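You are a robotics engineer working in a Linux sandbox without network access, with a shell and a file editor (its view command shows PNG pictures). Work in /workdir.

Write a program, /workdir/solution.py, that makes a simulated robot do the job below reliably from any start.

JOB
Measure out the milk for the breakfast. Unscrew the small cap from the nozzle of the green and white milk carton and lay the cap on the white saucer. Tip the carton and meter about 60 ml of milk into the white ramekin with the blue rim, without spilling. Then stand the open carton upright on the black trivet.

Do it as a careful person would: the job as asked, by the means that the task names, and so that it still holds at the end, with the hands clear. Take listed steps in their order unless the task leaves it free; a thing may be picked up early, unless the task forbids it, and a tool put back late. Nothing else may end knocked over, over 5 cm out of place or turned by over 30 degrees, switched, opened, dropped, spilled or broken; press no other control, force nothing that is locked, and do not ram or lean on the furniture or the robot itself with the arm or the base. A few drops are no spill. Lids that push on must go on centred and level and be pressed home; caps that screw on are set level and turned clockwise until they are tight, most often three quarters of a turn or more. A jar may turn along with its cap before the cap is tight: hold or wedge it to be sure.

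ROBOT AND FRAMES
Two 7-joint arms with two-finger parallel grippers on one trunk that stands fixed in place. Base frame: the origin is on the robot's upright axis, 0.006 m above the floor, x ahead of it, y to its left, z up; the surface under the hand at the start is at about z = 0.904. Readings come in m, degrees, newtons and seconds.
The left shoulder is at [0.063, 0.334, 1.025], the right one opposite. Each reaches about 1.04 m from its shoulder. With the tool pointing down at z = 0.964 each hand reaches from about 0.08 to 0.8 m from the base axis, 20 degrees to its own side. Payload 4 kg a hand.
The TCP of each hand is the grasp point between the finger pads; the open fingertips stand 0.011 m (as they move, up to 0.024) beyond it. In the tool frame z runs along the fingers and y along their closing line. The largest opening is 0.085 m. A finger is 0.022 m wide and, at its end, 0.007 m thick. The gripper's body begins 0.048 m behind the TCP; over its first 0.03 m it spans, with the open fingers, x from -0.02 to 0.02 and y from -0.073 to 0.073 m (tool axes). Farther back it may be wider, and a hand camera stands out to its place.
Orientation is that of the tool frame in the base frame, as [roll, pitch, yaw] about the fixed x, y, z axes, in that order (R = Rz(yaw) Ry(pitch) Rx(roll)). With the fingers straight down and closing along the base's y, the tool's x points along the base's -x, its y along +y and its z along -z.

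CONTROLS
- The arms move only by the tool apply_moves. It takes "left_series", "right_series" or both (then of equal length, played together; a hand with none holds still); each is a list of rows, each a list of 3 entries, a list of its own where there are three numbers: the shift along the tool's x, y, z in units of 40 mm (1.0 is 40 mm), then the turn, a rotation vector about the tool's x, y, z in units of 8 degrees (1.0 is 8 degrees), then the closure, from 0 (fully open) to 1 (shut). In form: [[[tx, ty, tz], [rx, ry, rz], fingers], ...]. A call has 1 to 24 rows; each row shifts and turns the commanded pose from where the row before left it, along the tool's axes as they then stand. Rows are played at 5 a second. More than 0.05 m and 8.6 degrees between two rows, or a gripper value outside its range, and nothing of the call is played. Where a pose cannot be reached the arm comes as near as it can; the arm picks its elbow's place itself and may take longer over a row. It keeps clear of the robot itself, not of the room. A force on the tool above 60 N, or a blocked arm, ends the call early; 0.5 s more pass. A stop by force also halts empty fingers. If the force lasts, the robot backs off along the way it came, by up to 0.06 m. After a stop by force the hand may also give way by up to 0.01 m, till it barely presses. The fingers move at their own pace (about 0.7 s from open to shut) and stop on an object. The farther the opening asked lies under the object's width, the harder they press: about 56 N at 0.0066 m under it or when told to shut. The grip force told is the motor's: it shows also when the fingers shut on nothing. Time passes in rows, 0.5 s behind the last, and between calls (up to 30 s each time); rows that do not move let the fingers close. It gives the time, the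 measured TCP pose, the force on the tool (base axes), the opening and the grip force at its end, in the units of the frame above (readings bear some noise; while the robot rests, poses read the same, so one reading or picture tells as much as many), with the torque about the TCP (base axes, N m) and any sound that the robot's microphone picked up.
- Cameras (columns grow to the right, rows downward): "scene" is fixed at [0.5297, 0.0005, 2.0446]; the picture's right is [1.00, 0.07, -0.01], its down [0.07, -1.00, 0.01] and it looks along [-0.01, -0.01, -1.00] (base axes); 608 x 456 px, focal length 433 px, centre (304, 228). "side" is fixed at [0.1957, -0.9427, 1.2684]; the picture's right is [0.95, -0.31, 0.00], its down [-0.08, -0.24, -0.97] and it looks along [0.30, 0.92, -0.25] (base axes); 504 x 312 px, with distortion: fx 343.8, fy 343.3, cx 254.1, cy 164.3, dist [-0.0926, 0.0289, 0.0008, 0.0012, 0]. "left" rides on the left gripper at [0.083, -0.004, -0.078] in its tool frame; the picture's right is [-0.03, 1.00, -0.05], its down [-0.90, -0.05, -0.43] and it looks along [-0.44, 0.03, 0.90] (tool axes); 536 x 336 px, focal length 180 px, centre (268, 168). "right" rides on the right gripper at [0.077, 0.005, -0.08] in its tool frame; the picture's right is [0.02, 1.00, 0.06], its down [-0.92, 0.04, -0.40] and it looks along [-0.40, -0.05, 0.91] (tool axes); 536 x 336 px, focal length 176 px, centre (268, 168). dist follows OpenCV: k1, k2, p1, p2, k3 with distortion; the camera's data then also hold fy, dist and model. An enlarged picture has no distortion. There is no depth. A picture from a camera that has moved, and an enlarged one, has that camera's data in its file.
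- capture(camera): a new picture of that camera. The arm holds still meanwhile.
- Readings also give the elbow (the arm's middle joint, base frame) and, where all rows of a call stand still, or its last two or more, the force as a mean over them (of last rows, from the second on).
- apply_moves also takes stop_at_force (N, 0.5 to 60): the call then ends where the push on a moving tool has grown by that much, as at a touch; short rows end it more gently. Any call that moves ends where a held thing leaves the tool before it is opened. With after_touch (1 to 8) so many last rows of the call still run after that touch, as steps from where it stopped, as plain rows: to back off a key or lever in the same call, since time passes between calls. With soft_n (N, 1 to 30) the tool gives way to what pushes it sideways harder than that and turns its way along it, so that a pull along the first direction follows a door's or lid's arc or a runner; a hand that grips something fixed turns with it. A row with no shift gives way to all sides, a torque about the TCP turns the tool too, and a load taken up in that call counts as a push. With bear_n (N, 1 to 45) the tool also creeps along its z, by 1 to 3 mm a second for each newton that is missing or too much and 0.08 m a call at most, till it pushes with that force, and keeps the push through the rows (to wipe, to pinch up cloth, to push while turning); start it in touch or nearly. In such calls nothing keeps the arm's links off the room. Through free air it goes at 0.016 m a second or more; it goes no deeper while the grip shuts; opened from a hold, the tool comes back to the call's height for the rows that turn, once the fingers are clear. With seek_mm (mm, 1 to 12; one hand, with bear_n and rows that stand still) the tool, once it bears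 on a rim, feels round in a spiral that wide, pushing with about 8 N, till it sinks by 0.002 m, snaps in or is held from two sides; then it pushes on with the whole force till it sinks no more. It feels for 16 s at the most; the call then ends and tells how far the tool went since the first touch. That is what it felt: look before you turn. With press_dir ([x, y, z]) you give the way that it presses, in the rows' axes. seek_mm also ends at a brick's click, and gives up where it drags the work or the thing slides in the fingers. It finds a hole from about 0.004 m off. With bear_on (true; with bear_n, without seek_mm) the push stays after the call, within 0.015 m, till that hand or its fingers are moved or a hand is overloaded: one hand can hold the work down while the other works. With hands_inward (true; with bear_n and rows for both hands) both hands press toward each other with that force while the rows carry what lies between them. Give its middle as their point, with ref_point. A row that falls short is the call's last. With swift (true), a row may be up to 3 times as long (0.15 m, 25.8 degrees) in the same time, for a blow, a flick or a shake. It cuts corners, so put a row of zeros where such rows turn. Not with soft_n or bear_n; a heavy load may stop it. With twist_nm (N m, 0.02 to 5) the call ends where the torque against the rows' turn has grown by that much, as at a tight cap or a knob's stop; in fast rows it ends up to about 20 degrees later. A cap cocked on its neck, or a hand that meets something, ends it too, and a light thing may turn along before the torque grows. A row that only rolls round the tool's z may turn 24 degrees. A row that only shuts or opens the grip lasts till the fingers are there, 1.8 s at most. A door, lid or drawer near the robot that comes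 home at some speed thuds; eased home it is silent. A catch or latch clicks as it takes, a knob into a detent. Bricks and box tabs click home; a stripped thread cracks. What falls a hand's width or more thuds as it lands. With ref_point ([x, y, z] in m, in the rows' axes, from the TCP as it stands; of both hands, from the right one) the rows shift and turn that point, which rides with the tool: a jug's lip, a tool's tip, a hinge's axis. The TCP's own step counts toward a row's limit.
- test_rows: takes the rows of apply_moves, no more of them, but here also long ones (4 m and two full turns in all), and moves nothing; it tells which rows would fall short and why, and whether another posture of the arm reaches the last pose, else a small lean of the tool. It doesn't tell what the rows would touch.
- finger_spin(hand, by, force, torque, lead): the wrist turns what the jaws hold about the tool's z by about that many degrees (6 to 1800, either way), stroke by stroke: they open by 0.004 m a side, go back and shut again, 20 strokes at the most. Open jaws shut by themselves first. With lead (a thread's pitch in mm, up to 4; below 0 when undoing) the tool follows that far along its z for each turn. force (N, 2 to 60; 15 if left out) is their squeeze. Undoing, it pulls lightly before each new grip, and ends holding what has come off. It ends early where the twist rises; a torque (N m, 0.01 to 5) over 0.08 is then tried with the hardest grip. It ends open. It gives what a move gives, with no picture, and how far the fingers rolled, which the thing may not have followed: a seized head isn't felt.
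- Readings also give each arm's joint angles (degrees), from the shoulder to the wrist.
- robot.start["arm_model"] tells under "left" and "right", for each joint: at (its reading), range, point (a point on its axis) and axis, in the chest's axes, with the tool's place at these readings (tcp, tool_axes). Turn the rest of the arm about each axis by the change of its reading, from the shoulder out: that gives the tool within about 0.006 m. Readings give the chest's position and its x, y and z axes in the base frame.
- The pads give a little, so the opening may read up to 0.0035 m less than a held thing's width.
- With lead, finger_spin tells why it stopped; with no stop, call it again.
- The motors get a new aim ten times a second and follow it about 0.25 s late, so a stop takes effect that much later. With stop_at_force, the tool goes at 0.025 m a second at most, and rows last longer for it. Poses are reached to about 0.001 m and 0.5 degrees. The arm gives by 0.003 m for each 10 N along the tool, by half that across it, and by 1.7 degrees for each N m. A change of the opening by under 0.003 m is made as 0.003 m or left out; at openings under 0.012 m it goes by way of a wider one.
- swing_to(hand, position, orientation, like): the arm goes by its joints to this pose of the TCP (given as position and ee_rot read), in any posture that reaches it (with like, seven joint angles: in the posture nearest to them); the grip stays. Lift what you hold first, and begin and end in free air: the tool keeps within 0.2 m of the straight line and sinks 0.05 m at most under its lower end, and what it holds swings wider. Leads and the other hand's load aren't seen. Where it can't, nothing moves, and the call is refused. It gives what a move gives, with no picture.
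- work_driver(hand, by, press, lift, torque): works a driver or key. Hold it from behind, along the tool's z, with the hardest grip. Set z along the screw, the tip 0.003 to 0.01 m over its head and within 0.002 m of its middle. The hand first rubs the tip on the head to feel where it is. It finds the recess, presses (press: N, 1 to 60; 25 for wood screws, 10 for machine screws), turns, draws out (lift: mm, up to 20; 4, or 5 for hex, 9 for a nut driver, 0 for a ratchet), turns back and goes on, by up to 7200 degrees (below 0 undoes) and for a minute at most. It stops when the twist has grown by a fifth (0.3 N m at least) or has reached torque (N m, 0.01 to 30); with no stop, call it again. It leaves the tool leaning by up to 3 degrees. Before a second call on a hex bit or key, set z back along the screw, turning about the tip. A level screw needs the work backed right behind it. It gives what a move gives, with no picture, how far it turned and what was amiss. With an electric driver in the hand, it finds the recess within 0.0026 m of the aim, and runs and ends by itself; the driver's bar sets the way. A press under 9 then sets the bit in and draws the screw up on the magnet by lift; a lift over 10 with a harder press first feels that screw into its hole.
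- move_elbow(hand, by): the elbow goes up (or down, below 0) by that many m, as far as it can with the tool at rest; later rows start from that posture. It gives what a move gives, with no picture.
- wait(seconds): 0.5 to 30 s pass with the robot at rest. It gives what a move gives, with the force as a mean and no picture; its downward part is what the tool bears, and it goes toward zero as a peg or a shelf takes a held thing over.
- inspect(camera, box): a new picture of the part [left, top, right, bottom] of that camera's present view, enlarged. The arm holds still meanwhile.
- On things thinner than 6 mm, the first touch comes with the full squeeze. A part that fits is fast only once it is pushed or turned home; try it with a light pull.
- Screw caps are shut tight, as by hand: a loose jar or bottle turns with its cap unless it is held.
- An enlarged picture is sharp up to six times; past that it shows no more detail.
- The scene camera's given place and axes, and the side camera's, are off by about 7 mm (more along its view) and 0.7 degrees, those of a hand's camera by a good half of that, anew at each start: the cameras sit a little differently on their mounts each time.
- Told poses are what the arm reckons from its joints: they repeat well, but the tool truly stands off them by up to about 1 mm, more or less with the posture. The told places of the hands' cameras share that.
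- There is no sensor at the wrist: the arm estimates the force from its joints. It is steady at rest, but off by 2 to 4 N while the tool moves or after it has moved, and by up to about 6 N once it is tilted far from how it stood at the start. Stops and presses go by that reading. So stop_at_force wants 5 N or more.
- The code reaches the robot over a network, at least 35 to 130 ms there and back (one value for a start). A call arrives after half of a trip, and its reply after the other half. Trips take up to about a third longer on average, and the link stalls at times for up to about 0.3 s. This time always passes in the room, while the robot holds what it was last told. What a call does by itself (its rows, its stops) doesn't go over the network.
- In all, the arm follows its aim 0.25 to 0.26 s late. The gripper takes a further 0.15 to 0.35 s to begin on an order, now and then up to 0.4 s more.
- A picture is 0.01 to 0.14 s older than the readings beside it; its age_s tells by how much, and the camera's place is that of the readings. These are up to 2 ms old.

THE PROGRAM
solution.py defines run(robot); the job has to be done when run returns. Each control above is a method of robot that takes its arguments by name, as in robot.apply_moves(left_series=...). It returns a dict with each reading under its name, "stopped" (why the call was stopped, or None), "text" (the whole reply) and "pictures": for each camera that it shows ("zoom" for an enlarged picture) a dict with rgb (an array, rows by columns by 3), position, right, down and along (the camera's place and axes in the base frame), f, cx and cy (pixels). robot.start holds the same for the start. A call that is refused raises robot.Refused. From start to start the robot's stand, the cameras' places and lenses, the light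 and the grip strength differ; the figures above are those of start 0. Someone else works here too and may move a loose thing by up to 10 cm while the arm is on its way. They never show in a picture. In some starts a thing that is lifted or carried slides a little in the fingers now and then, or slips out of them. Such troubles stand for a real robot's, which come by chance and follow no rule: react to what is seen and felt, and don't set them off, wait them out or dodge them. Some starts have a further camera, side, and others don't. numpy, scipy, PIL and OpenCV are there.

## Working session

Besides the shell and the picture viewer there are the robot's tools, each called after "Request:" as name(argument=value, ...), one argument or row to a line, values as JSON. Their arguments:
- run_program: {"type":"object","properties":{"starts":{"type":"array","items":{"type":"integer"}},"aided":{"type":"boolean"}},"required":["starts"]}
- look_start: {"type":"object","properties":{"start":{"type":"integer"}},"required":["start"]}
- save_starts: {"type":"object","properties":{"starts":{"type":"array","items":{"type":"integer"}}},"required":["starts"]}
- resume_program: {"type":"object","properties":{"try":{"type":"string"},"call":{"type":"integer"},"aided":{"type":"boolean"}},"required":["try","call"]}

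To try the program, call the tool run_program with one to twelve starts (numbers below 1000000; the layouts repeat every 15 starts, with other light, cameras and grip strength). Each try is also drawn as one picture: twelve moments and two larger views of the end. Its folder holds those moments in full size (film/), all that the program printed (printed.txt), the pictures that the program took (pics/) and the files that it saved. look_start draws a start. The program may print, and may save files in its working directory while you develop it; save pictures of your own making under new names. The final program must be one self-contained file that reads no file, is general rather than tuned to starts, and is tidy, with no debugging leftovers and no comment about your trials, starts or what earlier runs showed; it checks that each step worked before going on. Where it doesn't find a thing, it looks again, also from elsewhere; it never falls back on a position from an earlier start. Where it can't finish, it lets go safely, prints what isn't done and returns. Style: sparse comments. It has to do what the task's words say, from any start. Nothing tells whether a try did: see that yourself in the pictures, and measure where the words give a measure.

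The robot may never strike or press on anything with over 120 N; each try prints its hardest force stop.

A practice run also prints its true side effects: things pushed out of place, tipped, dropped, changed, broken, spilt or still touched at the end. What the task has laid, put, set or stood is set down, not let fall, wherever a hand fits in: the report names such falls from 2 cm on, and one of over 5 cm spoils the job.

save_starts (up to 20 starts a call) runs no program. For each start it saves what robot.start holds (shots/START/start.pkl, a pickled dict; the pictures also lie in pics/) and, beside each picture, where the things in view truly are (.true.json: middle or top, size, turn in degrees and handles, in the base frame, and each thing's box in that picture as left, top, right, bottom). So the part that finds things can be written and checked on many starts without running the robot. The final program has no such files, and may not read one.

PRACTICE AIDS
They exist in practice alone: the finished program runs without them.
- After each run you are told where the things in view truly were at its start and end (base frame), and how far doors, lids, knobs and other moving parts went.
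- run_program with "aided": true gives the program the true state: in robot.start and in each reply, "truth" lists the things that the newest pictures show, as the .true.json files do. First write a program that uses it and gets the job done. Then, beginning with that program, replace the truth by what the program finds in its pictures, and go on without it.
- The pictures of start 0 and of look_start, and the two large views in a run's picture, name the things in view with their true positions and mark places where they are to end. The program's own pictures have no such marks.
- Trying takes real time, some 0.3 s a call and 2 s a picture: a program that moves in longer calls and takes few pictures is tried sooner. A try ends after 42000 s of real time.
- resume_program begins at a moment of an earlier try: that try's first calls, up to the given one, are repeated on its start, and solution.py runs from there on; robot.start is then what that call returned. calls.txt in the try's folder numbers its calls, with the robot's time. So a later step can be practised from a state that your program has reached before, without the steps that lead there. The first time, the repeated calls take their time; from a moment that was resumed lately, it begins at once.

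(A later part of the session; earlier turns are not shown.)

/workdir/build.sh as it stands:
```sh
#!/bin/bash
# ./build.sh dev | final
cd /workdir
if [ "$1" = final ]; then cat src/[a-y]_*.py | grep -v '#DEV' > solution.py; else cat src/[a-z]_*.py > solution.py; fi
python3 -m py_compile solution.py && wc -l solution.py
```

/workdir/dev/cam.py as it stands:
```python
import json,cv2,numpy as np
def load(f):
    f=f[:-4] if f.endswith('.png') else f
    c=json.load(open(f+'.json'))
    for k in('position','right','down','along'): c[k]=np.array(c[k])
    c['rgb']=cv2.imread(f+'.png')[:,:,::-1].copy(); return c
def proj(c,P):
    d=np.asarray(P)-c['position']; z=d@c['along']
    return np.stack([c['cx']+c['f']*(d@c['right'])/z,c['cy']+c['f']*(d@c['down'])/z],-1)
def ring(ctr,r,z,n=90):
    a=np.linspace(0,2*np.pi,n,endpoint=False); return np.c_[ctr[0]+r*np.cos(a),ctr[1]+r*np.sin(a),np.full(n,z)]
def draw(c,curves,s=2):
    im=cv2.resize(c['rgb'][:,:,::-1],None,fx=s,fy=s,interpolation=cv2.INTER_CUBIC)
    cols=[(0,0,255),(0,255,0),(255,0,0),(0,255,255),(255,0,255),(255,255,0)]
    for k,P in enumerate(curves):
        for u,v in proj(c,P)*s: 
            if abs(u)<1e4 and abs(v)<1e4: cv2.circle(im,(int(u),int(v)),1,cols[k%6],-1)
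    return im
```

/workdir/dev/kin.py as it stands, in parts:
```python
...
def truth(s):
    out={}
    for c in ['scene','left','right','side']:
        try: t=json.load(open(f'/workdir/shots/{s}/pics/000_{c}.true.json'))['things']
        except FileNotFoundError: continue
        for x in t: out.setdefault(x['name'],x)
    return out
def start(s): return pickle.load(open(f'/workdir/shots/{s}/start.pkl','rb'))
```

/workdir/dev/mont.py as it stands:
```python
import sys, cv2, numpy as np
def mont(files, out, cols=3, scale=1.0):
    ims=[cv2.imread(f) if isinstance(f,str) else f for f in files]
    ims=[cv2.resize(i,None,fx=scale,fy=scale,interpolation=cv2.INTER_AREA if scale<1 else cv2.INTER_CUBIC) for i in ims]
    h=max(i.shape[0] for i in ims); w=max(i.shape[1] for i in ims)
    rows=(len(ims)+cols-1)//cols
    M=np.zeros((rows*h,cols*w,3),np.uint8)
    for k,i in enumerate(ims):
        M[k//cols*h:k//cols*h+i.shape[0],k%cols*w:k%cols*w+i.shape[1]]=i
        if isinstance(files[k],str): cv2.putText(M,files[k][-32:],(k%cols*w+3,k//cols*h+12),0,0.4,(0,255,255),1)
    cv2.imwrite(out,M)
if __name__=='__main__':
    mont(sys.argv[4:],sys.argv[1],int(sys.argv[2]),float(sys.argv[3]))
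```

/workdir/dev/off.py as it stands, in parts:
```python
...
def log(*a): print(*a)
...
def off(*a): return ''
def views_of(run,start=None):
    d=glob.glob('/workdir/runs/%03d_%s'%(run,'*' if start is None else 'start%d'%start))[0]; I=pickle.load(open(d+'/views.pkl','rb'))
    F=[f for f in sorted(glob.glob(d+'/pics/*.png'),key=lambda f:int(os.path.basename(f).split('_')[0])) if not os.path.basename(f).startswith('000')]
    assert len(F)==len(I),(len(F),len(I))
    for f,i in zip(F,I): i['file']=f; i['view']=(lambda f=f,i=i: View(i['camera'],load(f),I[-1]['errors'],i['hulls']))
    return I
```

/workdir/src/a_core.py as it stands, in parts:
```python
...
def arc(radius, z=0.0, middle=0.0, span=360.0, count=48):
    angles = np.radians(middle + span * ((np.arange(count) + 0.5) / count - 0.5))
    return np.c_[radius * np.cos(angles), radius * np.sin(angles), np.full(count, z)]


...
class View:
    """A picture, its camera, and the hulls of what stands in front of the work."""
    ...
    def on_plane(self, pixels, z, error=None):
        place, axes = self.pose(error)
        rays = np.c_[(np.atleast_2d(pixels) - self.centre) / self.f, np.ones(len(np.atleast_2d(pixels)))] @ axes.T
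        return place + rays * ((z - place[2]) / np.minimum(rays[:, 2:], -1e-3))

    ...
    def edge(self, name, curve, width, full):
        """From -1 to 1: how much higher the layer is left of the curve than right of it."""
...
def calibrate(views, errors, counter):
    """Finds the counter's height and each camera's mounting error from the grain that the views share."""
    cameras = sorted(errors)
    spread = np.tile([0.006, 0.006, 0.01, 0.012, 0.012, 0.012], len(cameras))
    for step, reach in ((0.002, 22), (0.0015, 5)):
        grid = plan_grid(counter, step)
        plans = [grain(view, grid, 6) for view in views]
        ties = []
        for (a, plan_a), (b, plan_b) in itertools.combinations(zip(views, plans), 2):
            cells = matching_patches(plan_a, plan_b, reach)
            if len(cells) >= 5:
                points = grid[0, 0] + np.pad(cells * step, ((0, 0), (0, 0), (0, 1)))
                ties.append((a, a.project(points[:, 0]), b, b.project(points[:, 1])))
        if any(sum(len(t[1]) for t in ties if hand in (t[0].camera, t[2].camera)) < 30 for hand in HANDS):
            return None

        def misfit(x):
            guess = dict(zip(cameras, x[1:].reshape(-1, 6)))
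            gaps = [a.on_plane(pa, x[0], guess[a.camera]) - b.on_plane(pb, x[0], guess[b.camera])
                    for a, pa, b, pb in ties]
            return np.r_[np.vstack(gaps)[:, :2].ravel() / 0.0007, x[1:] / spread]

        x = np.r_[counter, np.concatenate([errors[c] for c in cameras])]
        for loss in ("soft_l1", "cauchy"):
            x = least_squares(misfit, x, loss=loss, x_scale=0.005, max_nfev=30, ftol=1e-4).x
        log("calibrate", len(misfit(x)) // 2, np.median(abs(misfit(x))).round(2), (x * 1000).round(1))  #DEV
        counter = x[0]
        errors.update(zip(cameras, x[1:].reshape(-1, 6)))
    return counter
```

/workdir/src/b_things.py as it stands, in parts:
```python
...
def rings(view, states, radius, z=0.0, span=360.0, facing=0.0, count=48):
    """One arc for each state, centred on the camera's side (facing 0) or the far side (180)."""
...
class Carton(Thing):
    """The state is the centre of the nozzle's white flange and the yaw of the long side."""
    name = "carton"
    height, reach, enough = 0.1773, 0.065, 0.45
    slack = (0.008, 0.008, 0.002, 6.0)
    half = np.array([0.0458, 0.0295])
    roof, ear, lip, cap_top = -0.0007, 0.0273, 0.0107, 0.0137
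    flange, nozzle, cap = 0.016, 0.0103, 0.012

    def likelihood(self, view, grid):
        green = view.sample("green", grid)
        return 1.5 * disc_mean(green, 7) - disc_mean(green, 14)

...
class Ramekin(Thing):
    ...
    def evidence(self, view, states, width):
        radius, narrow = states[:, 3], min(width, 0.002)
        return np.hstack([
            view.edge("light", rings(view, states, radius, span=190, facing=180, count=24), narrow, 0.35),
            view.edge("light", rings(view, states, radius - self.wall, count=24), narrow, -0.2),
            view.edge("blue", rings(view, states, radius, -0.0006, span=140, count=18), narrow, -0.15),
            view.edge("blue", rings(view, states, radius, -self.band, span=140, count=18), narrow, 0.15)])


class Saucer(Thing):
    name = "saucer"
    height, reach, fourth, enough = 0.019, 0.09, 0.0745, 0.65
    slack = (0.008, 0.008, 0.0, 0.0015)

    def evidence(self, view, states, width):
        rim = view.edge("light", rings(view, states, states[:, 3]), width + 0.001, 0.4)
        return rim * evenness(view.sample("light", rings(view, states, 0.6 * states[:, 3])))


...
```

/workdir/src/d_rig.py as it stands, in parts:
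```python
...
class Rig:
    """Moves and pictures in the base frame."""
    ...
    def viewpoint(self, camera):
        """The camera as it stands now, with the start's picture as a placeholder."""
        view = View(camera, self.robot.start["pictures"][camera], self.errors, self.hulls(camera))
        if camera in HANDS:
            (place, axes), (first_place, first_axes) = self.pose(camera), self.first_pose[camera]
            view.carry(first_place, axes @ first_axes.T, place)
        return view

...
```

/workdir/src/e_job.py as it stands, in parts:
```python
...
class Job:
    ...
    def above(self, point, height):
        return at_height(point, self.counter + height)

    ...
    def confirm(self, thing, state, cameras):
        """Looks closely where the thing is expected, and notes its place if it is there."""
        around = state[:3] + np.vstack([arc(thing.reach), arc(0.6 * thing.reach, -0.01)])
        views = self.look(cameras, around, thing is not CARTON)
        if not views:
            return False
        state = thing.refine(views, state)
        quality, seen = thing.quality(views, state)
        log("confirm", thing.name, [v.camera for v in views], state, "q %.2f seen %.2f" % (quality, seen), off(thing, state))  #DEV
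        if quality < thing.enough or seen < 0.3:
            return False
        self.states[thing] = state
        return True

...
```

View /workdir/dev/o.png

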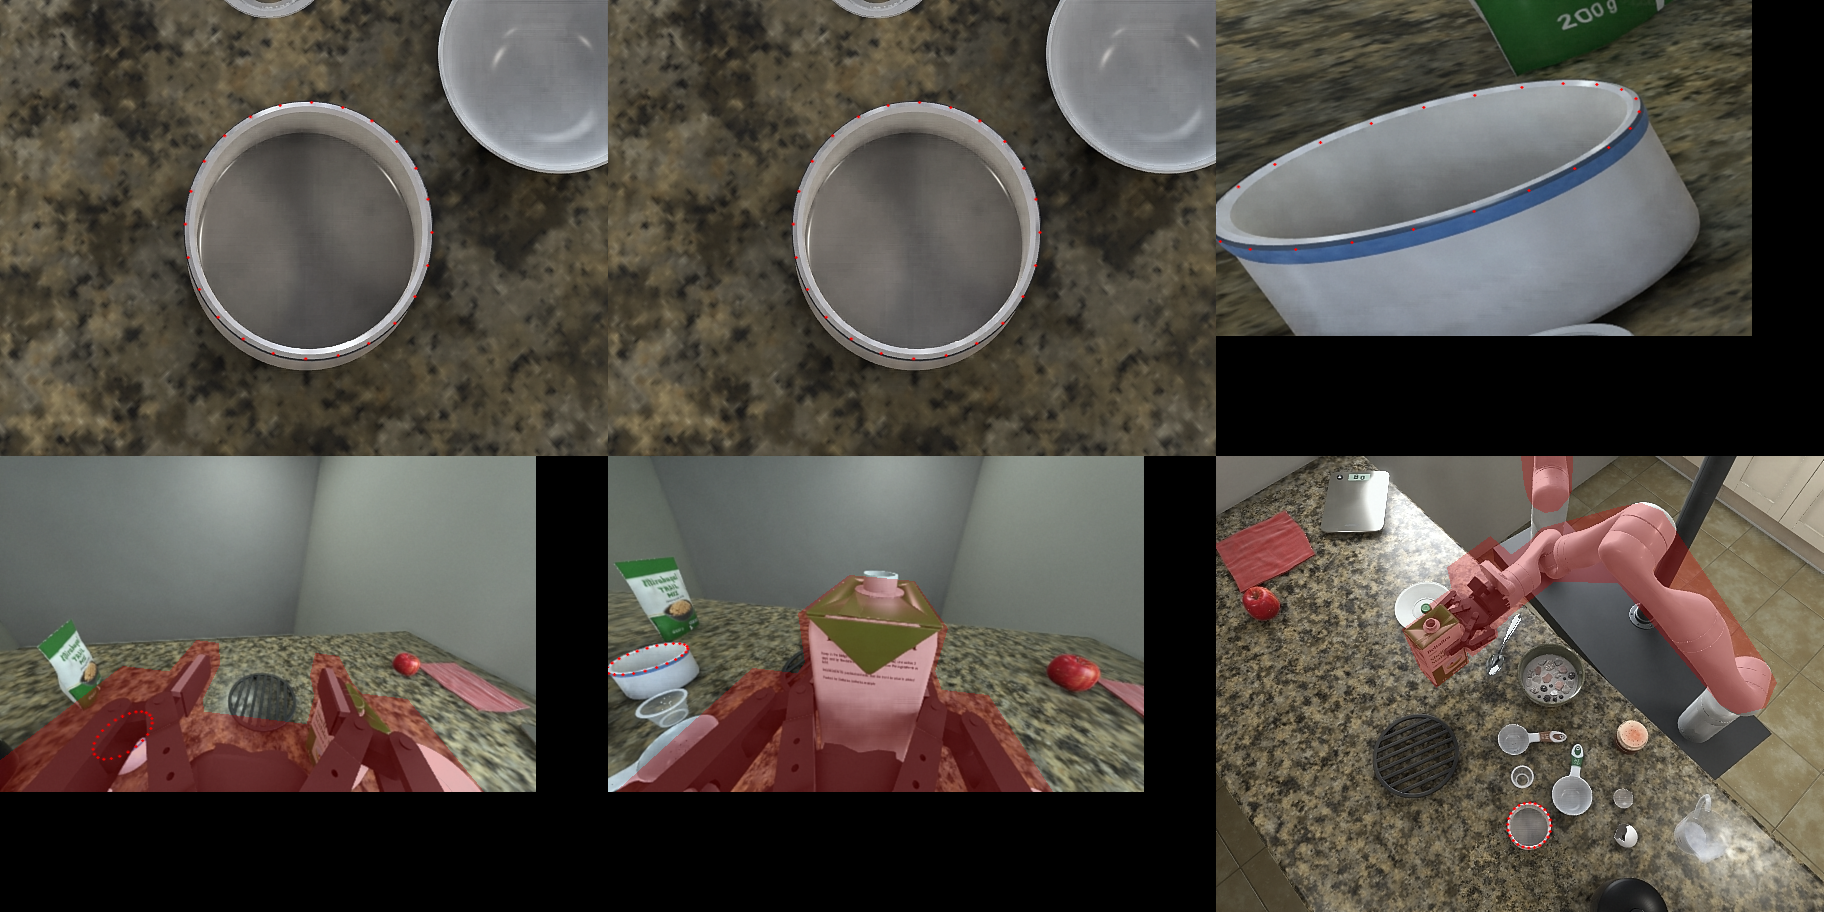

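```bash
cd /workdir && ls runs/006_start0/pics/*.png | wc -l; ls runs/006_start0/pics | grep png | tr '\n' ' '; tail -50 runs/006_start0/printed.txt | cut -c1-200; python3 dev/mont.py dev/o.png 3 1.1 runs/006_start0/pics/0{63,67,69,71,74,76}_*.png
```

```text
22
000_left.png 000_right.png 000_scene.png 000_side.png 011_left.png 020_zoom.png 027_left.png 031_zoom.png 035_zoom.png 039_zoom.png 042_zoom.png 046_zoom.png 050_zoom.png 053_zoom.png 057_zoom.png 060_zoom.png 064_zoom.png 067_zoom.png 071_zoom.png 076_zoom.png 077_scene.png 078_zoom.png []
a 60 h 0.109 err 0.0008 left t 89.0 [0.6221, 0.1716, 1.0455] [105.1, -30.0, 75.1] F [0.2, 2.0, -1.0] M [0.13, 0.49, -0.25] w 0.0591 10.8 q [  5  27 -25 133 -26 -61 -39] 
pic 5 left 60
 left t 91.7 [0.6222, 0.1717, 1.0456] [105.1, -30.1, 75.1] F [0.25, 2.02, -1.0] M [0.14, 0.48, -0.25] w 0.0591 10.0 q [  5  27 -25 133 -26 -61 -39] 
[]
a 70 h 0.081 err 0.0009 left t 94.4 [0.6203, 0.1676, 1.0327] [105.0, -19.6, 75.0] F [-0.9, 1.0, -1.9] M [0.12, 0.27, -0.14] w 0.0591 10.2 q [  1  29 -28 134 -21 -61 -50] 
pic 6 left 70
 left t 97.1 [0.6205, 0.1675, 1.0331] [105.0, -19.6, 75.0] F [-0.88, 0.93, -1.56] M [0.1, 0.31, -0.15] w 0.0591 10.5 q [  1  29 -28 134 -21 -61 -50] 
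[]
a 76 h 0.063 err 0.0010 left t 98.8 [0.6214, 0.1664, 1.0223] [105.2, -14.1, 74.9] F [0.9, 1.6, -1.2] M [0.23, 0.33, -0.28] w 0.0591 11.0 q [ -2  31 -30 134 -19 -62 -54] 
pic 7 left 76
 left t 101.5 [0.6216, 0.1664, 1.0227] [105.1, -14.1, 74.9] F [0.34, 1.71, -1.19] M [0.2, 0.27, -0.31] w 0.0591 10.4 q [ -2  31 -30 134 -19 -62 -54] 
[]
a 80 h 0.051 err 0.0003 left t 103.0 [0.6209, 0.1664, 1.0166] [104.8, -10.2, 75.0] F [-2.0, 1.2, 0.0] M [0.31, 0.47, -0.07] w 0.0591 10.5 q [ -4  32 -32 135 -17 -63 -58] 
pic 8 left 80
 left t 105.7 [0.6209, 0.1664, 1.0167] [104.8, -10.2, 75.0] F [-1.96, 1.2, -0.02] M [0.32, 0.47, -0.06] w 0.0591 10.7 q [ -4  32 -32 135 -17 -63 -58] 
[]
a 83 h 0.045 err 0.0007 left t 107.0 [0.6207, 0.1672, 1.0141] [104.8, -7.1, 75.1] F [0.1, 1.8, 0.2] M [0.28, 0.52, -0.24] w 0.0591 10.4 q [ -5  33 -32 135 -15 -63 -61] 
pic 9 left 83
 left t 109.7 [0.6206, 0.1671, 1.014] [104.9, -7.1, 75.1] F [0.13, 1.78, 0.25] M [0.27, 0.51, -0.22] w 0.0591 10.5 q [ -5  33 -32 135 -15 -63 -61] 
[]
a 86 h 0.044 err 0.0007 left t 111.0 [0.6207, 0.1675, 1.0182] [104.9, -4.1, 75.0] F [0.6, 0.9, 0.3] M [0.34, 0.39, -0.21] w 0.0591 10.0 q [ -7  32 -34 135 -14 -62 -64] 
pic 10 left 86
 left t 113.6 [0.6206, 0.1673, 1.0181] [104.9, -4.1, 75.0] F [0.63, 0.82, 0.33] M [0.34, 0.38, -0.21] w 0.0591 10.6 q [ -7  32 -34 135 -14 -62 -64] 
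[]
a 88 h 0.043 err 0.0004 left t 114.8 [0.6209, 0.167, 1.0204] [105.2, -1.7, 75.0] F [1.3, 1.1, 0.2] M [0.25, 0.59, -0.27] w 0.0591 10.7 q [ -8  32 -35 134 -13 -60 -66] 
pic 11 left 88
 left t 117.4 [0.621, 0.1671, 1.0201] [105.2, -1.7, 75.0] F [1.23, 1.06, 0.19] M [0.25, 0.59, -0.27] w 0.0591 10.1 q [ -8  32 -35 134 -13 -60 -66] 
[]
a 90 h 0.043 err 0.0007 left t 118.4 [0.6214, 0.167, 1.0225] [104.8, 0.1, 75.0] F [0.9, 2.0, -0.6] M [0.08, 0.42, -0.38] w 0.0591 10.5 q [-10  32 -36 135 -12 -60 -68] 
pic 12 left 90
 left t 121.0 [0.6215, 0.1672, 1.0222] [104.9, 0.0, 75.0] F [1.0, 1.9, -0.86] M [0.06, 0.42, -0.25] w 0.0591 10.6 q [-10  32 -35 134 -12 -60 -68] 
[]
a 92 h 0.042 err 0.0004 left t 122.2 [0.6211, 0.1682, 1.0248] [105.0, 1.9, 74.9] F [1.4, 1.9, -0.8] M [0.14, 0.41, -0.35] w 0.0591 10.7 q [-11  32 -36 134 -11 -59 -70] 
pic 13 left 92
 left t 124.8 [0.6212, 0.1682, 1.0246] [105.0, 1.9, 74.9] F [1.38, 1.92, -0.94] M [0.14, 0.41, -0.35] w 0.0591 10.1 q [-11  32 -36 134 -11 -59 -70] 
[]
a 94 h 0.041 err 0.0003 left t 126.0 [0.6214, 0.1687, 1.0268] [105.0, 4.1, 74.9] F [0.8, 1.2, -0.8] M [0.12, 0.39, -0.23] w 0.0591 11.0 q [-12  32 -37 134 -10 -58 -72] 
pic 14 left 94
 left t 128.6 [0.6214, 0.1688, 1.0258] [105.0, 4.1, 74.9] F [0.96, 1.24, -0.79] M [0.18, 0.44, -0.22] w 0.0591 10.2 q [-12  32 -37 134 -10 -58 -72] 
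[]
a 96 h 0.041 err 0.0004 left t 129.6 [0.6218, 0.1692, 1.0287] [104.9, 5.9, 75.0] F [0.5, 1.6, -0.2] M [0.3, 0.48, -0.39] w 0.0591 10.7 q [-14  32 -38 134 -10 -57 -74] 
pic 15 left 96
 left t 132.2 [0.6218, 0.1691, 1.0285] [104.9, 5.9, 75.0] F [0.39, 1.49, -0.09] M [0.3, 0.47, -0.38] w 0.0591 10.3 q [-14  32 -38 134 -10 -57 -74] 
[]
move err 0.0009 left t 134.3 [0.6221, 0.1719, 1.0471] [105.0, -29.9, 75.1] F [-0.9, 1.8, -0.5] M [0.11, 0.32, -0.31] w 0.0591 10.8 q [  5  27 -25 133 -26 -61 -39] 
move err 0.0007 left t 136.3 [0.6279, 0.1946, 1.0692] [105.7, -59.9, 74.6] F [-0.8, 1.3, -1.7] M [0.19, 0.31, -0.15] w 0.0591 10.2 q [ 13  26 -16 134 -29 -67 -13] 
pic 16 left 96
pic 17 scene calib
pic 18 scene 96[ WARN:0@0.006] global loadsave.cpp:275 findDecoder imread_('runs/006_start0/pics/063_*.png'): can't open/read file: check file path/integrity
[ WARN:0@0.011] global loadsave.cpp:275 findDecoder imread_('runs/006_start0/pics/069_*.png'): can't open/read file: check file path/integrity
[ WARN:0@0.016] global loadsave.cpp:275 findDecoder imread_('runs/006_start0/pics/074_*.png'): can't open/read file: check file path/integrity
Traceback (most recent call last):
  File "/workdir/dev/mont.py", line 13, in <module>
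    mont(sys.argv[4:],sys.argv[1],int(sys.argv[2]),float(sys.argv[3]))
    ~~~~^^^^^^^^^^^^^^^^^^^^^^^^^^^^^^^^^^^^^^^^^^^^^^^^^^^^^^^^^^^^^^
  File "/workdir/dev/mont.py", line 4, in mont
    ims=[cv2.resize(i,None,fx=scale,fy=scale,interpolation=cv2.INTER_AREA if scale<1 else cv2.INTER_CUBIC) for i in ims]
         ~~~~~~~~~~^^^^^^^^^^^^^^^^^^^^^^^^^^^^^^^^^^^^^^^^^^^^^^^^^^^^^^^^^^^^^^^^^^^^^^^^^^^^^^^^^^^^^^^
cv2.error: OpenCV(4.12.0) /io/opencv/modules/imgproc/src/resize.cpp:4208: error: (-215:Assertion failed) !ssize.empty() in function 'resize'
```

View /workdir/dev/o.png

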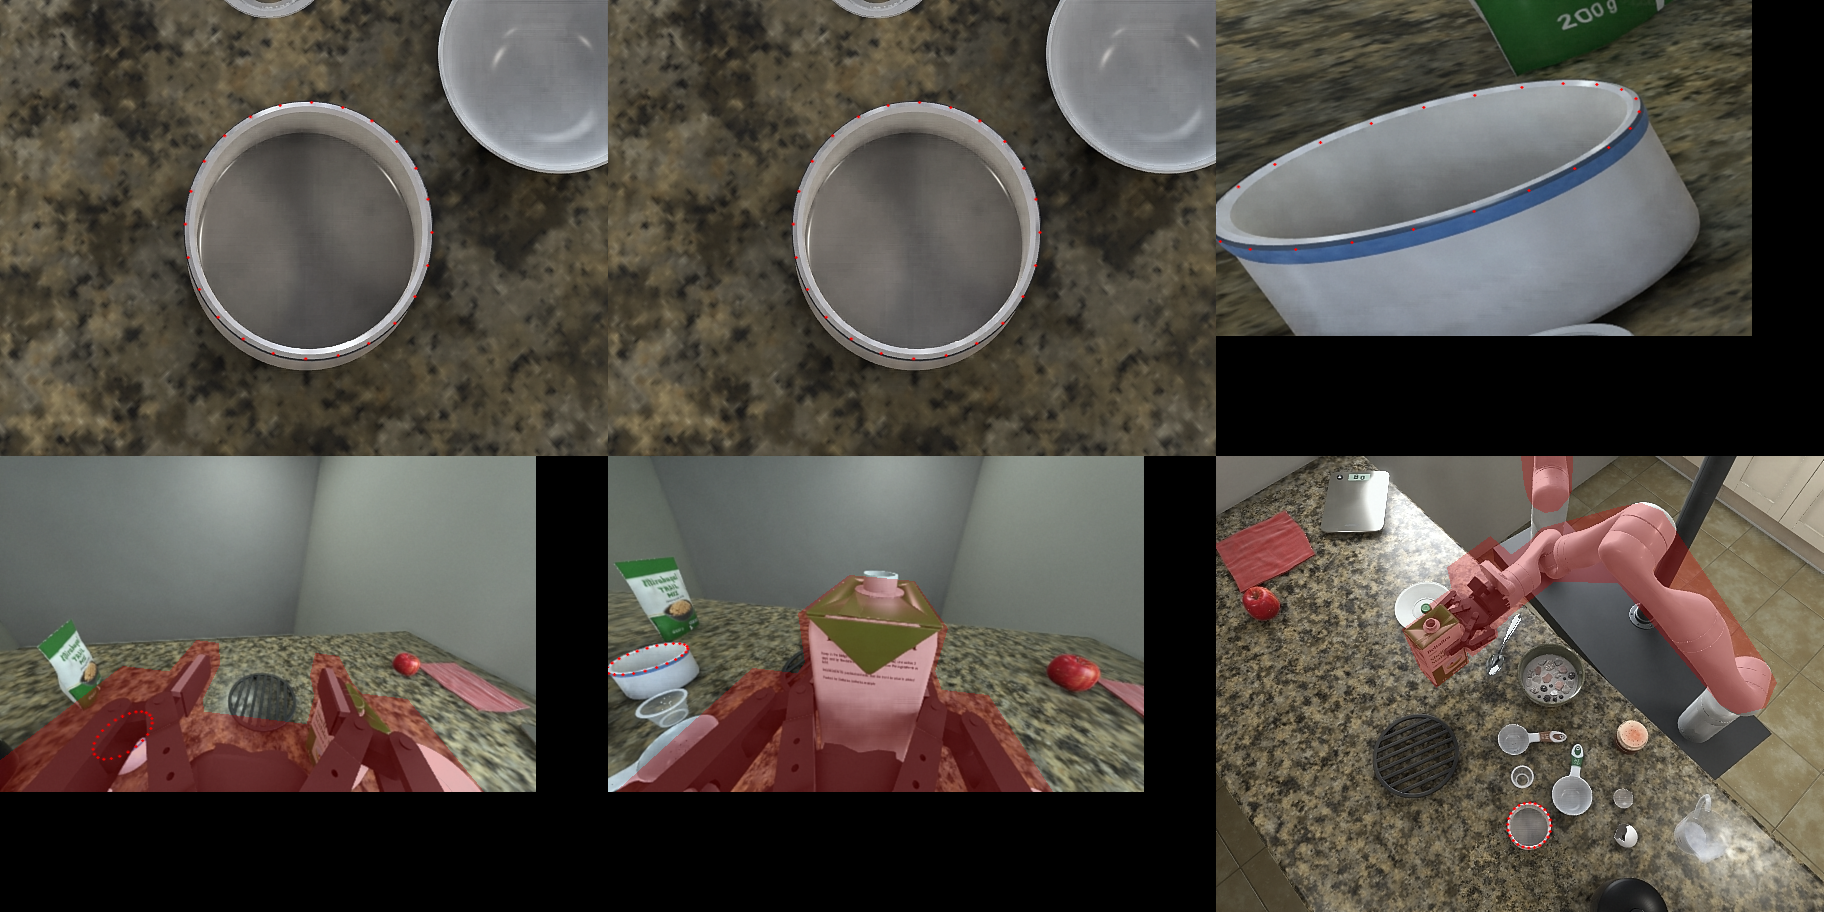

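```bash
cd /workdir && python3 dev/mont.py dev/o.png 3 1.0 runs/006_start0/pics/0{35,42,67,71,76,78}_zoom.png; sed -n 60,80p runs/006_start0/calls.txt | cut -c1-150
```

```text
60 136.4 s inspect
61 136.4 s capture
62 136.5 s inspect
```

View /workdir/dev/o.png

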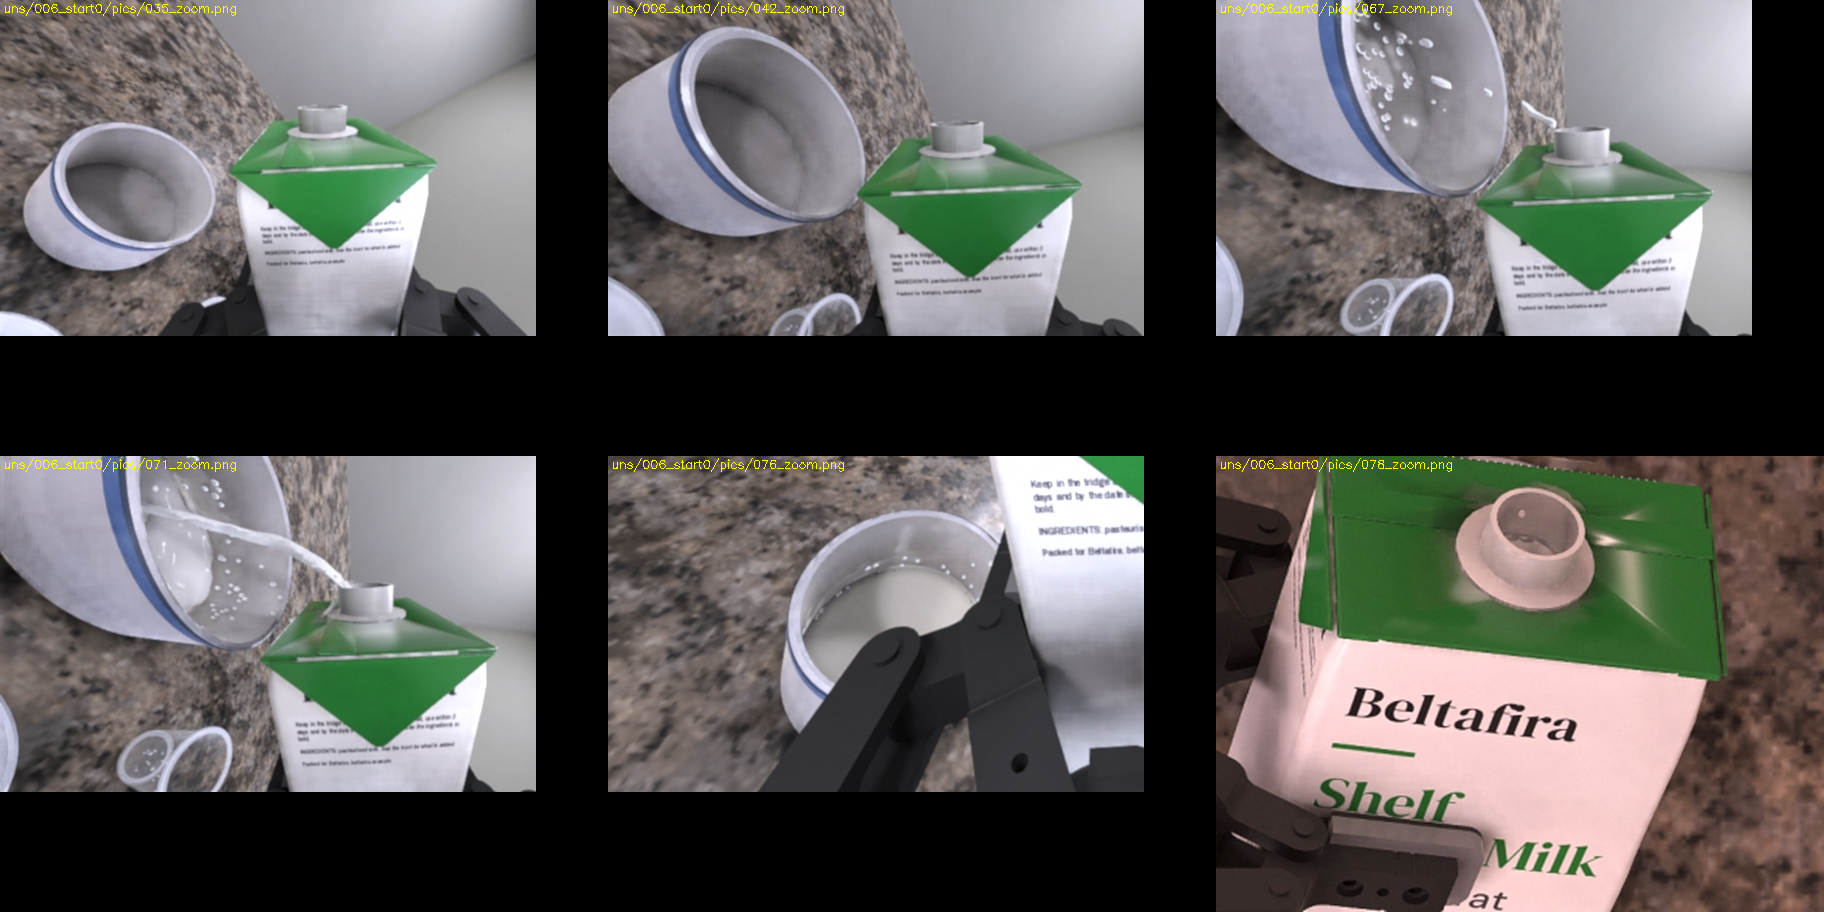

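```bash
cd /workdir && python3 - <<'E'
s=open('src/b_things.py').read()
old=s[s.index("        radius, narrow = states[:, 3], min(width, 0.002)"):s.index("class Saucer")]
new='''        radius, narrow = states[:, 3], min(width, 0.002)
        toward = view.place - states[:, :3]
        from_the_side = np.hypot(toward[:, :1], toward[:, 1:2]) > 0.4 * toward[:, 2:]
        band = [view.edge("blue", rings(view, states, radius, z, span=140, count=28), narrow, full)
                for z, full in ((-0.0006, -0.15), (-self.band, 0.15))]
        return np.hstack([
            view.edge("light", rings(view, states, radius, span=190, facing=180, count=24), narrow, 0.35),
            view.edge("light", rings(view, states, radius - self.wall, count=24), narrow, -0.2),
            np.where(from_the_side, np.hstack(band), np.nan)])


'''
s=s.replace(old,new).replace("slack = (0.008, 0.008, 0.002, 6.0)","slack = (0.008, 0.008, 0.0008, 6.0)")
open('src/b_things.py','w').write(s)
s=open('src/e_job.py').read()
s=s.replace('''        around = state[:3] + np.vstack([arc(thing.reach)''','''        state = np.r_[self.above(state, thing.height), state[3]]
        around = state[:3] + np.vstack([arc(thing.reach)''')
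open('src/e_job.py','w').write(s)
E
cat > dev/t5.py <<'E'
exec(open('/workdir/dev/off.py').read())
class R: pass
def calviews(run,s):
    I=views_of(run,s); r=R(); r.start=pickle.load(open('/workdir/shots/%d/start.pkl'%s,'rb')); rig=Rig(r)
    V=[rig.viewpoint(c) for c in ('scene','left','right')]+[View(i['camera'],load(i['file']),rig.errors,i['hulls']) for i in I[:3]]
    return V,rig.errors,I
if __name__=='__main__':
  for s in (7,10,13):
    V,E,I=calviews(9,s); z=0.91
    T=I[0]['truth']['blue-rimmed ramekin']; print(s,T)
    for k in range(2):
        t=time.time(); z=calibrate(V,E,z); print(time.time()-t)
E
python3 dev/t5.py; python3 - <<'E'
exec(open('/workdir/dev/off.py').read())
for s in range(20):
    T=kin.truth(s); print(s,*[(n[:6],np.round(T[n]['centre'][:2],2).tolist()) for n in ('shelf stable milk carton','blue-rimmed ramekin','saucer','trivet')], np.round(pickle.load(open('/workdir/shots/%d/start.pkl'%s,'rb'))['pictures']['scene']['position'],2))
E
```

```text
7 {'name': 'blue-rimmed ramekin', 'centre': [0.581, 0.294, 0.935], 'size': [0.085, 0.085, 0.062], 'yaw': 21.0, 'tilt': 0, 'foot_top_z': [0.904, 0.966]}
calibrate 685 0.17 [903.7   0.8  -1.5  -6.1  -1.4   0.9  -3.7   0.7  -4.1   6.1  -2.2  -0.5   0.2   5.4   3.5 -12.3   1.9   2.   -4. ]
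calibrate 1226 0.13 [903.9   0.8  -1.2  -6.2  -0.8   0.9  -4.    0.6  -3.9   6.   -1.8  -0.3  -0.    6.3   2.6 -12.2   1.3   1.3  -4.1]
1.220890998840332
calibrate 699 0.16 [903.8   0.7  -1.4  -6.2  -1.1   1.   -3.9   0.7  -4.    6.1  -2.   -0.6   0.    5.9   3.2 -12.2   1.7   1.7  -4.2]
calibrate 1229 0.13 [903.9   0.8  -1.2  -6.2  -0.8   0.9  -4.    0.5  -4.    5.9  -1.9  -0.3  -0.    6.3   2.7 -12.2   1.3   1.3  -4.2]
1.017024278640747
10 {'name': 'blue-rimmed ramekin', 'centre': [0.665, 0.064, 0.933], 'size': [0.085, 0.085, 0.062], 'yaw': 12.0, 'tilt': 0, 'foot_top_z': [0.902, 0.965]}
calibrate 390 0.14 [903.1   2.6   1.1  -5.4   0.9   1.8  -0.8  -0.8   0.6  -6.2   2.9   0.6  -3.1  -1.3   6.2   3.8  -2.9  -4.5   1.8]
calibrate 796 0.11 [902.5   2.5   1.4  -5.3   1.2   2.   -0.2  -0.8   0.3  -6.1   2.8   0.5  -2.6  -1.3   4.5   3.4  -4.5  -4.4   2.3]
0.947335958480835
calibrate 421 0.11 [902.4   2.7   1.3  -5.2   1.1   1.8   0.1  -0.7   0.3  -6.    2.8   0.3  -2.3  -1.8   4.1   3.5  -4.9  -3.9   2.5]
calibrate 795 0.1 [902.5   2.5   1.4  -5.3   1.2   2.   -0.2  -0.8   0.3  -6.1   2.7   0.5  -2.6  -1.4   4.5   3.4  -4.5  -4.3   2.3]
0.8552205562591553
13 {'name': 'blue-rimmed ramekin', 'centre': [0.698, 0.108, 0.948], 'size': [0.085, 0.085, 0.062], 'yaw': 30.0, 'tilt': 0, 'foot_top_z': [0.917, 0.979]}
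calibrate 543 0.13 [920.8  -6.8   3.7   2.5   2.7  -8.9  -2.1  -0.6  -0.8  -8.4   2.4  12.9  -0.1   4.1  -6.1  13.7  16.5 -16.1   4.7]
calibrate 989 0.1 [918.2  -5.5   4.7   4.    2.9 -10.2   1.8   0.1  -1.7  -7.6   2.4  11.8   3.8   2.9  -4.1  11.6  16.3 -14.3   8.5]
1.2032816410064697
calibrate 536 0.13 [918.4  -5.4   4.6   4.1   2.9 -10.5   1.4   0.2  -1.5  -7.5   2.5  11.6   3.4   3.5  -4.4  12.2  16.3 -14.9   8.1]
calibrate 998 0.1 [916.9  -4.9   5.1   4.9   3.  -11.    3.7   0.5  -2.1  -7.1   2.4  11.1   5.7   2.3  -3.1  10.7  16.2 -13.5  10.3]
1.0256366729736328Traceback (most recent call last):
  File "<stdin>", line 3, in <module>
KeyError: 'saucer'
```

```bash
cd /workdir && python3 - <<'E'
s=open('src/a_core.py').read()
old=s[s.index("        def misfit(x):"):s.index("        counter = x[0]")]
new='''        def gaps(x):
            guess = dict(zip(cameras, x[1:].reshape(-1, 6)))
            return np.vstack([a.on_plane(pa, x[0], guess[a.camera]) - b.on_plane(pb, x[0], guess[b.camera])
                              for a, pa, b, pb in ties])[:, :2]

        x = np.r_[counter, np.concatenate([errors[c] for c in cameras])]
        for tolerance in np.geomspace(step * reach, 0.0004, 6):
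            weights = 1 / np.hypot(1, np.linalg.norm(gaps(x), axis=1, keepdims=True) / tolerance) / 0.001
            x = least_squares(lambda y: np.r_[(gaps(y) * weights).ravel(), y[1:] / spread], x,
                              method="lm", ftol=1e-4).x
        log("calibrate", len(gaps(x)), np.median(abs(gaps(x)) * 1000).round(2), (x * 1000).round(1))  #DEV
'''
s=s.replace(old,new)
open('src/a_core.py','w').write(s)
E
python3 dev/t5.py | grep -v name; python3 - <<'E'
exec(open('/workdir/dev/off.py').read())
print(list(kin.truth(0)))
for s in range(20):
    T=kin.truth(s); print(s,*[(n[-6:],np.round(T[n]['centre'][:2],2).tolist()) for n in sorted(T) if any(k in n for k in ('carton','ramekin','saucer','trivet'))], np.round(pickle.load(open('/workdir/shots/%d/start.pkl'%s,'rb'))['pictures']['scene']['position'],2))
E
```

```text
calibrate 676 0.12 [903.6   0.8  -1.5  -6.1  -1.4   0.9  -3.7   0.7  -4.1   6.1  -2.2  -0.4   0.2   5.5   3.3 -12.4   1.7   2.   -3.9]
calibrate 1216 0.09 [903.8   0.8  -1.2  -6.2  -0.8   0.9  -3.9   0.6  -4.    6.   -1.9  -0.3   0.    6.1   2.7 -12.3   1.3   1.5  -4.1]
1.3732872009277344
calibrate 690 0.11 [903.8   0.7  -1.3  -6.2  -1.    1.   -3.8   0.7  -4.1   6.1  -2.1  -0.5   0.1   5.8   3.1 -12.4   1.6   1.7  -4.1]
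calibrate 1218 0.09 [903.8   0.8  -1.2  -6.2  -0.8   1.   -4.    0.6  -4.    6.   -1.9  -0.3  -0.    6.1   2.7 -12.3   1.3   1.5  -4.1]
1.2929575443267822
calibrate 381 0.1 [903.1   2.6   0.9  -5.3   0.6   1.8  -0.8  -0.8   0.6  -6.1   2.9   0.5  -3.1  -1.4   4.8   3.9  -4.1  -4.5   1.8]
calibrate 789 0.07 [902.5   2.5   1.4  -5.3   1.2   2.   -0.2  -0.8   0.3  -6.1   2.7   0.5  -2.7  -1.5   4.2   3.4  -4.8  -4.2   2.2]
1.089465618133545
calibrate 412 0.07 [902.3   2.7   1.2  -5.2   0.9   1.8   0.   -0.7   0.2  -6.    2.6   0.3  -2.2  -1.9   3.5   3.6  -5.5  -3.9   2.6]
calibrate 786 0.07 [902.5   2.5   1.4  -5.3   1.2   2.   -0.2  -0.8   0.3  -6.1   2.7   0.5  -2.6  -1.5   4.1   3.4  -4.8  -4.2   2.2]
1.1118497848510742
calibrate 534 0.08 [917.7  -5.3   4.7   4.5   2.8 -10.5   2.4   0.4  -1.7  -7.2   2.6  11.2   4.4   2.4  -3.4  11.5  16.6 -13.8   9.1]
calibrate 981 0.07 [916.2  -4.6   5.3   5.3   2.9 -11.3   4.7   0.7  -2.3  -6.8   2.4  10.7   6.7   2.   -2.7  10.3  16.1 -13.   11.2]
1.3182196617126465
calibrate 536 0.09 [917.7  -5.2   4.7   4.4   2.9 -10.6   2.5   0.4  -1.8  -7.2   2.5  11.2   4.4   2.6  -3.7  11.4  16.4 -13.9   9. ]
calibrate 981 0.07 [916.2  -4.6   5.3   5.3   2.9 -11.3   4.6   0.7  -2.3  -6.8   2.4  10.7   6.6   2.   -2.7  10.3  16.1 -13.   11.2]
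1.2570035457611084
['shelf stable milk carton', 'blue-rimmed ramekin', 'trivet', 'sifter lid', 'lid', 'breakfast bowl', 'cinnamon shaker', 'quarter-cup measure', 'spoon', 'half-cup measure', 'eggshell', 'small plastic cup', 'glass measuring jug']
0 ('amekin', [0.66, 0.25]) ('carton', [0.58, -0.15]) ('trivet', [0.52, -0.34]) [0.53 0.   2.04]
1 ('amekin', [0.63, 0.16]) ('saucer', [0.43, -0.36]) ('carton', [0.51, -0.21]) ('trivet', [0.72, -0.1]) [ 0.63 -0.29  2.06]
2 ('amekin', [0.66, 0.19]) ('carton', [0.53, -0.23]) ('trivet', [0.47, -0.4]) [ 0.55 -0.04  2.03]
3 ('amekin', [0.62, 0.26]) ('saucer', [0.48, -0.31]) ('carton', [0.54, -0.16]) ('trivet', [0.73, -0.02]) [0.43 0.15 1.95]
4 ('amekin', [0.62, 0.23]) ('saucer', [0.73, -0.04]) ('carton', [0.56, -0.17]) ('trivet', [0.49, -0.36]) [0.56 0.03 2.03]
5 ('amekin', [0.67, 0.19]) ('saucer', [0.49, -0.41]) ('carton', [0.57, -0.21]) ('trivet', [0.75, -0.11]) [0.63 0.04 1.93]
6 ('amekin', [0.59, 0.25]) ('carton', [0.54, -0.17]) ('trivet', [0.72, -0.06]) [ 0.79 -0.22  2.07]
7 ('amekin', [0.58, 0.29]) ('saucer', [0.48, -0.28]) ('carton', [0.53, -0.09]) ('trivet', [0.69, 0.03]) [0.66 0.35 1.89]
8 ('amekin', [0.65, 0.18]) ('saucer', [0.74, -0.1]) ('carton', [0.55, -0.2]) ('trivet', [0.49, -0.36]) [ 0.82 -0.13  1.95]
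9 ('amekin', [0.66, 0.28]) ('saucer', [0.51, -0.31]) ('carton', [0.58, -0.14]) ('trivet', [0.76, -0.01]) [ 0.59 -0.05  1.94]
10 ('amekin', [0.66, 0.06]) ('carton', [0.54, -0.29]) ('trivet', [0.43, -0.46]) [ 0.55 -0.15  2.  ]
11 ('amekin', [0.64, 0.19]) ('carton', [0.55, -0.19]) ('trivet', [0.46, -0.37]) [0.72 0.26 2.3 ]
12 ('amekin', [0.67, 0.24]) ('carton', [0.58, -0.14]) ('trivet', [0.5, -0.32]) [ 0.54 -0.23  2.02]
13 ('amekin', [0.7, 0.11]) ('saucer', [0.5, -0.45]) ('carton', [0.55, -0.28]) ('trivet', [0.78, -0.18]) [ 0.92 -0.04  1.9 ]
14 ('amekin', [0.68, 0.06]) ('saucer', [0.44, -0.47]) ('carton', [0.55, -0.29]) ('trivet', [0.76, -0.23]) [0.71 0.2  1.86]
15 ('amekin', [0.66, 0.25]) ('carton', [0.58, -0.15]) ('trivet', [0.52, -0.34]) [0.65 0.12 2.01]
16 ('amekin', [0.63, 0.16]) ('saucer', [0.43, -0.36]) ('carton', [0.51, -0.21]) ('trivet', [0.72, -0.1]) [ 0.6  -0.08  1.94]
17 ('amekin', [0.66, 0.19]) ('saucer', [0.74, -0.16]) ('carton', [0.53, -0.23]) ('trivet', [0.47, -0.4]) [0.58 0.02 2.02]
18 ('amekin', [0.62, 0.26]) ('saucer', [0.48, -0.31]) ('carton', [0.54, -0.16]) ('trivet', [0.73, -0.02]) [ 0.43 -0.02  1.95]
19 ('amekin', [0.62, 0.23]) ('carton', [0.56, -0.17]) ('trivet', [0.49, -0.36]) [ 0.35 -0.07  2.03]
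```

```bash
cd /workdir && ./build.sh dev
```

```text
893 solution.py
```

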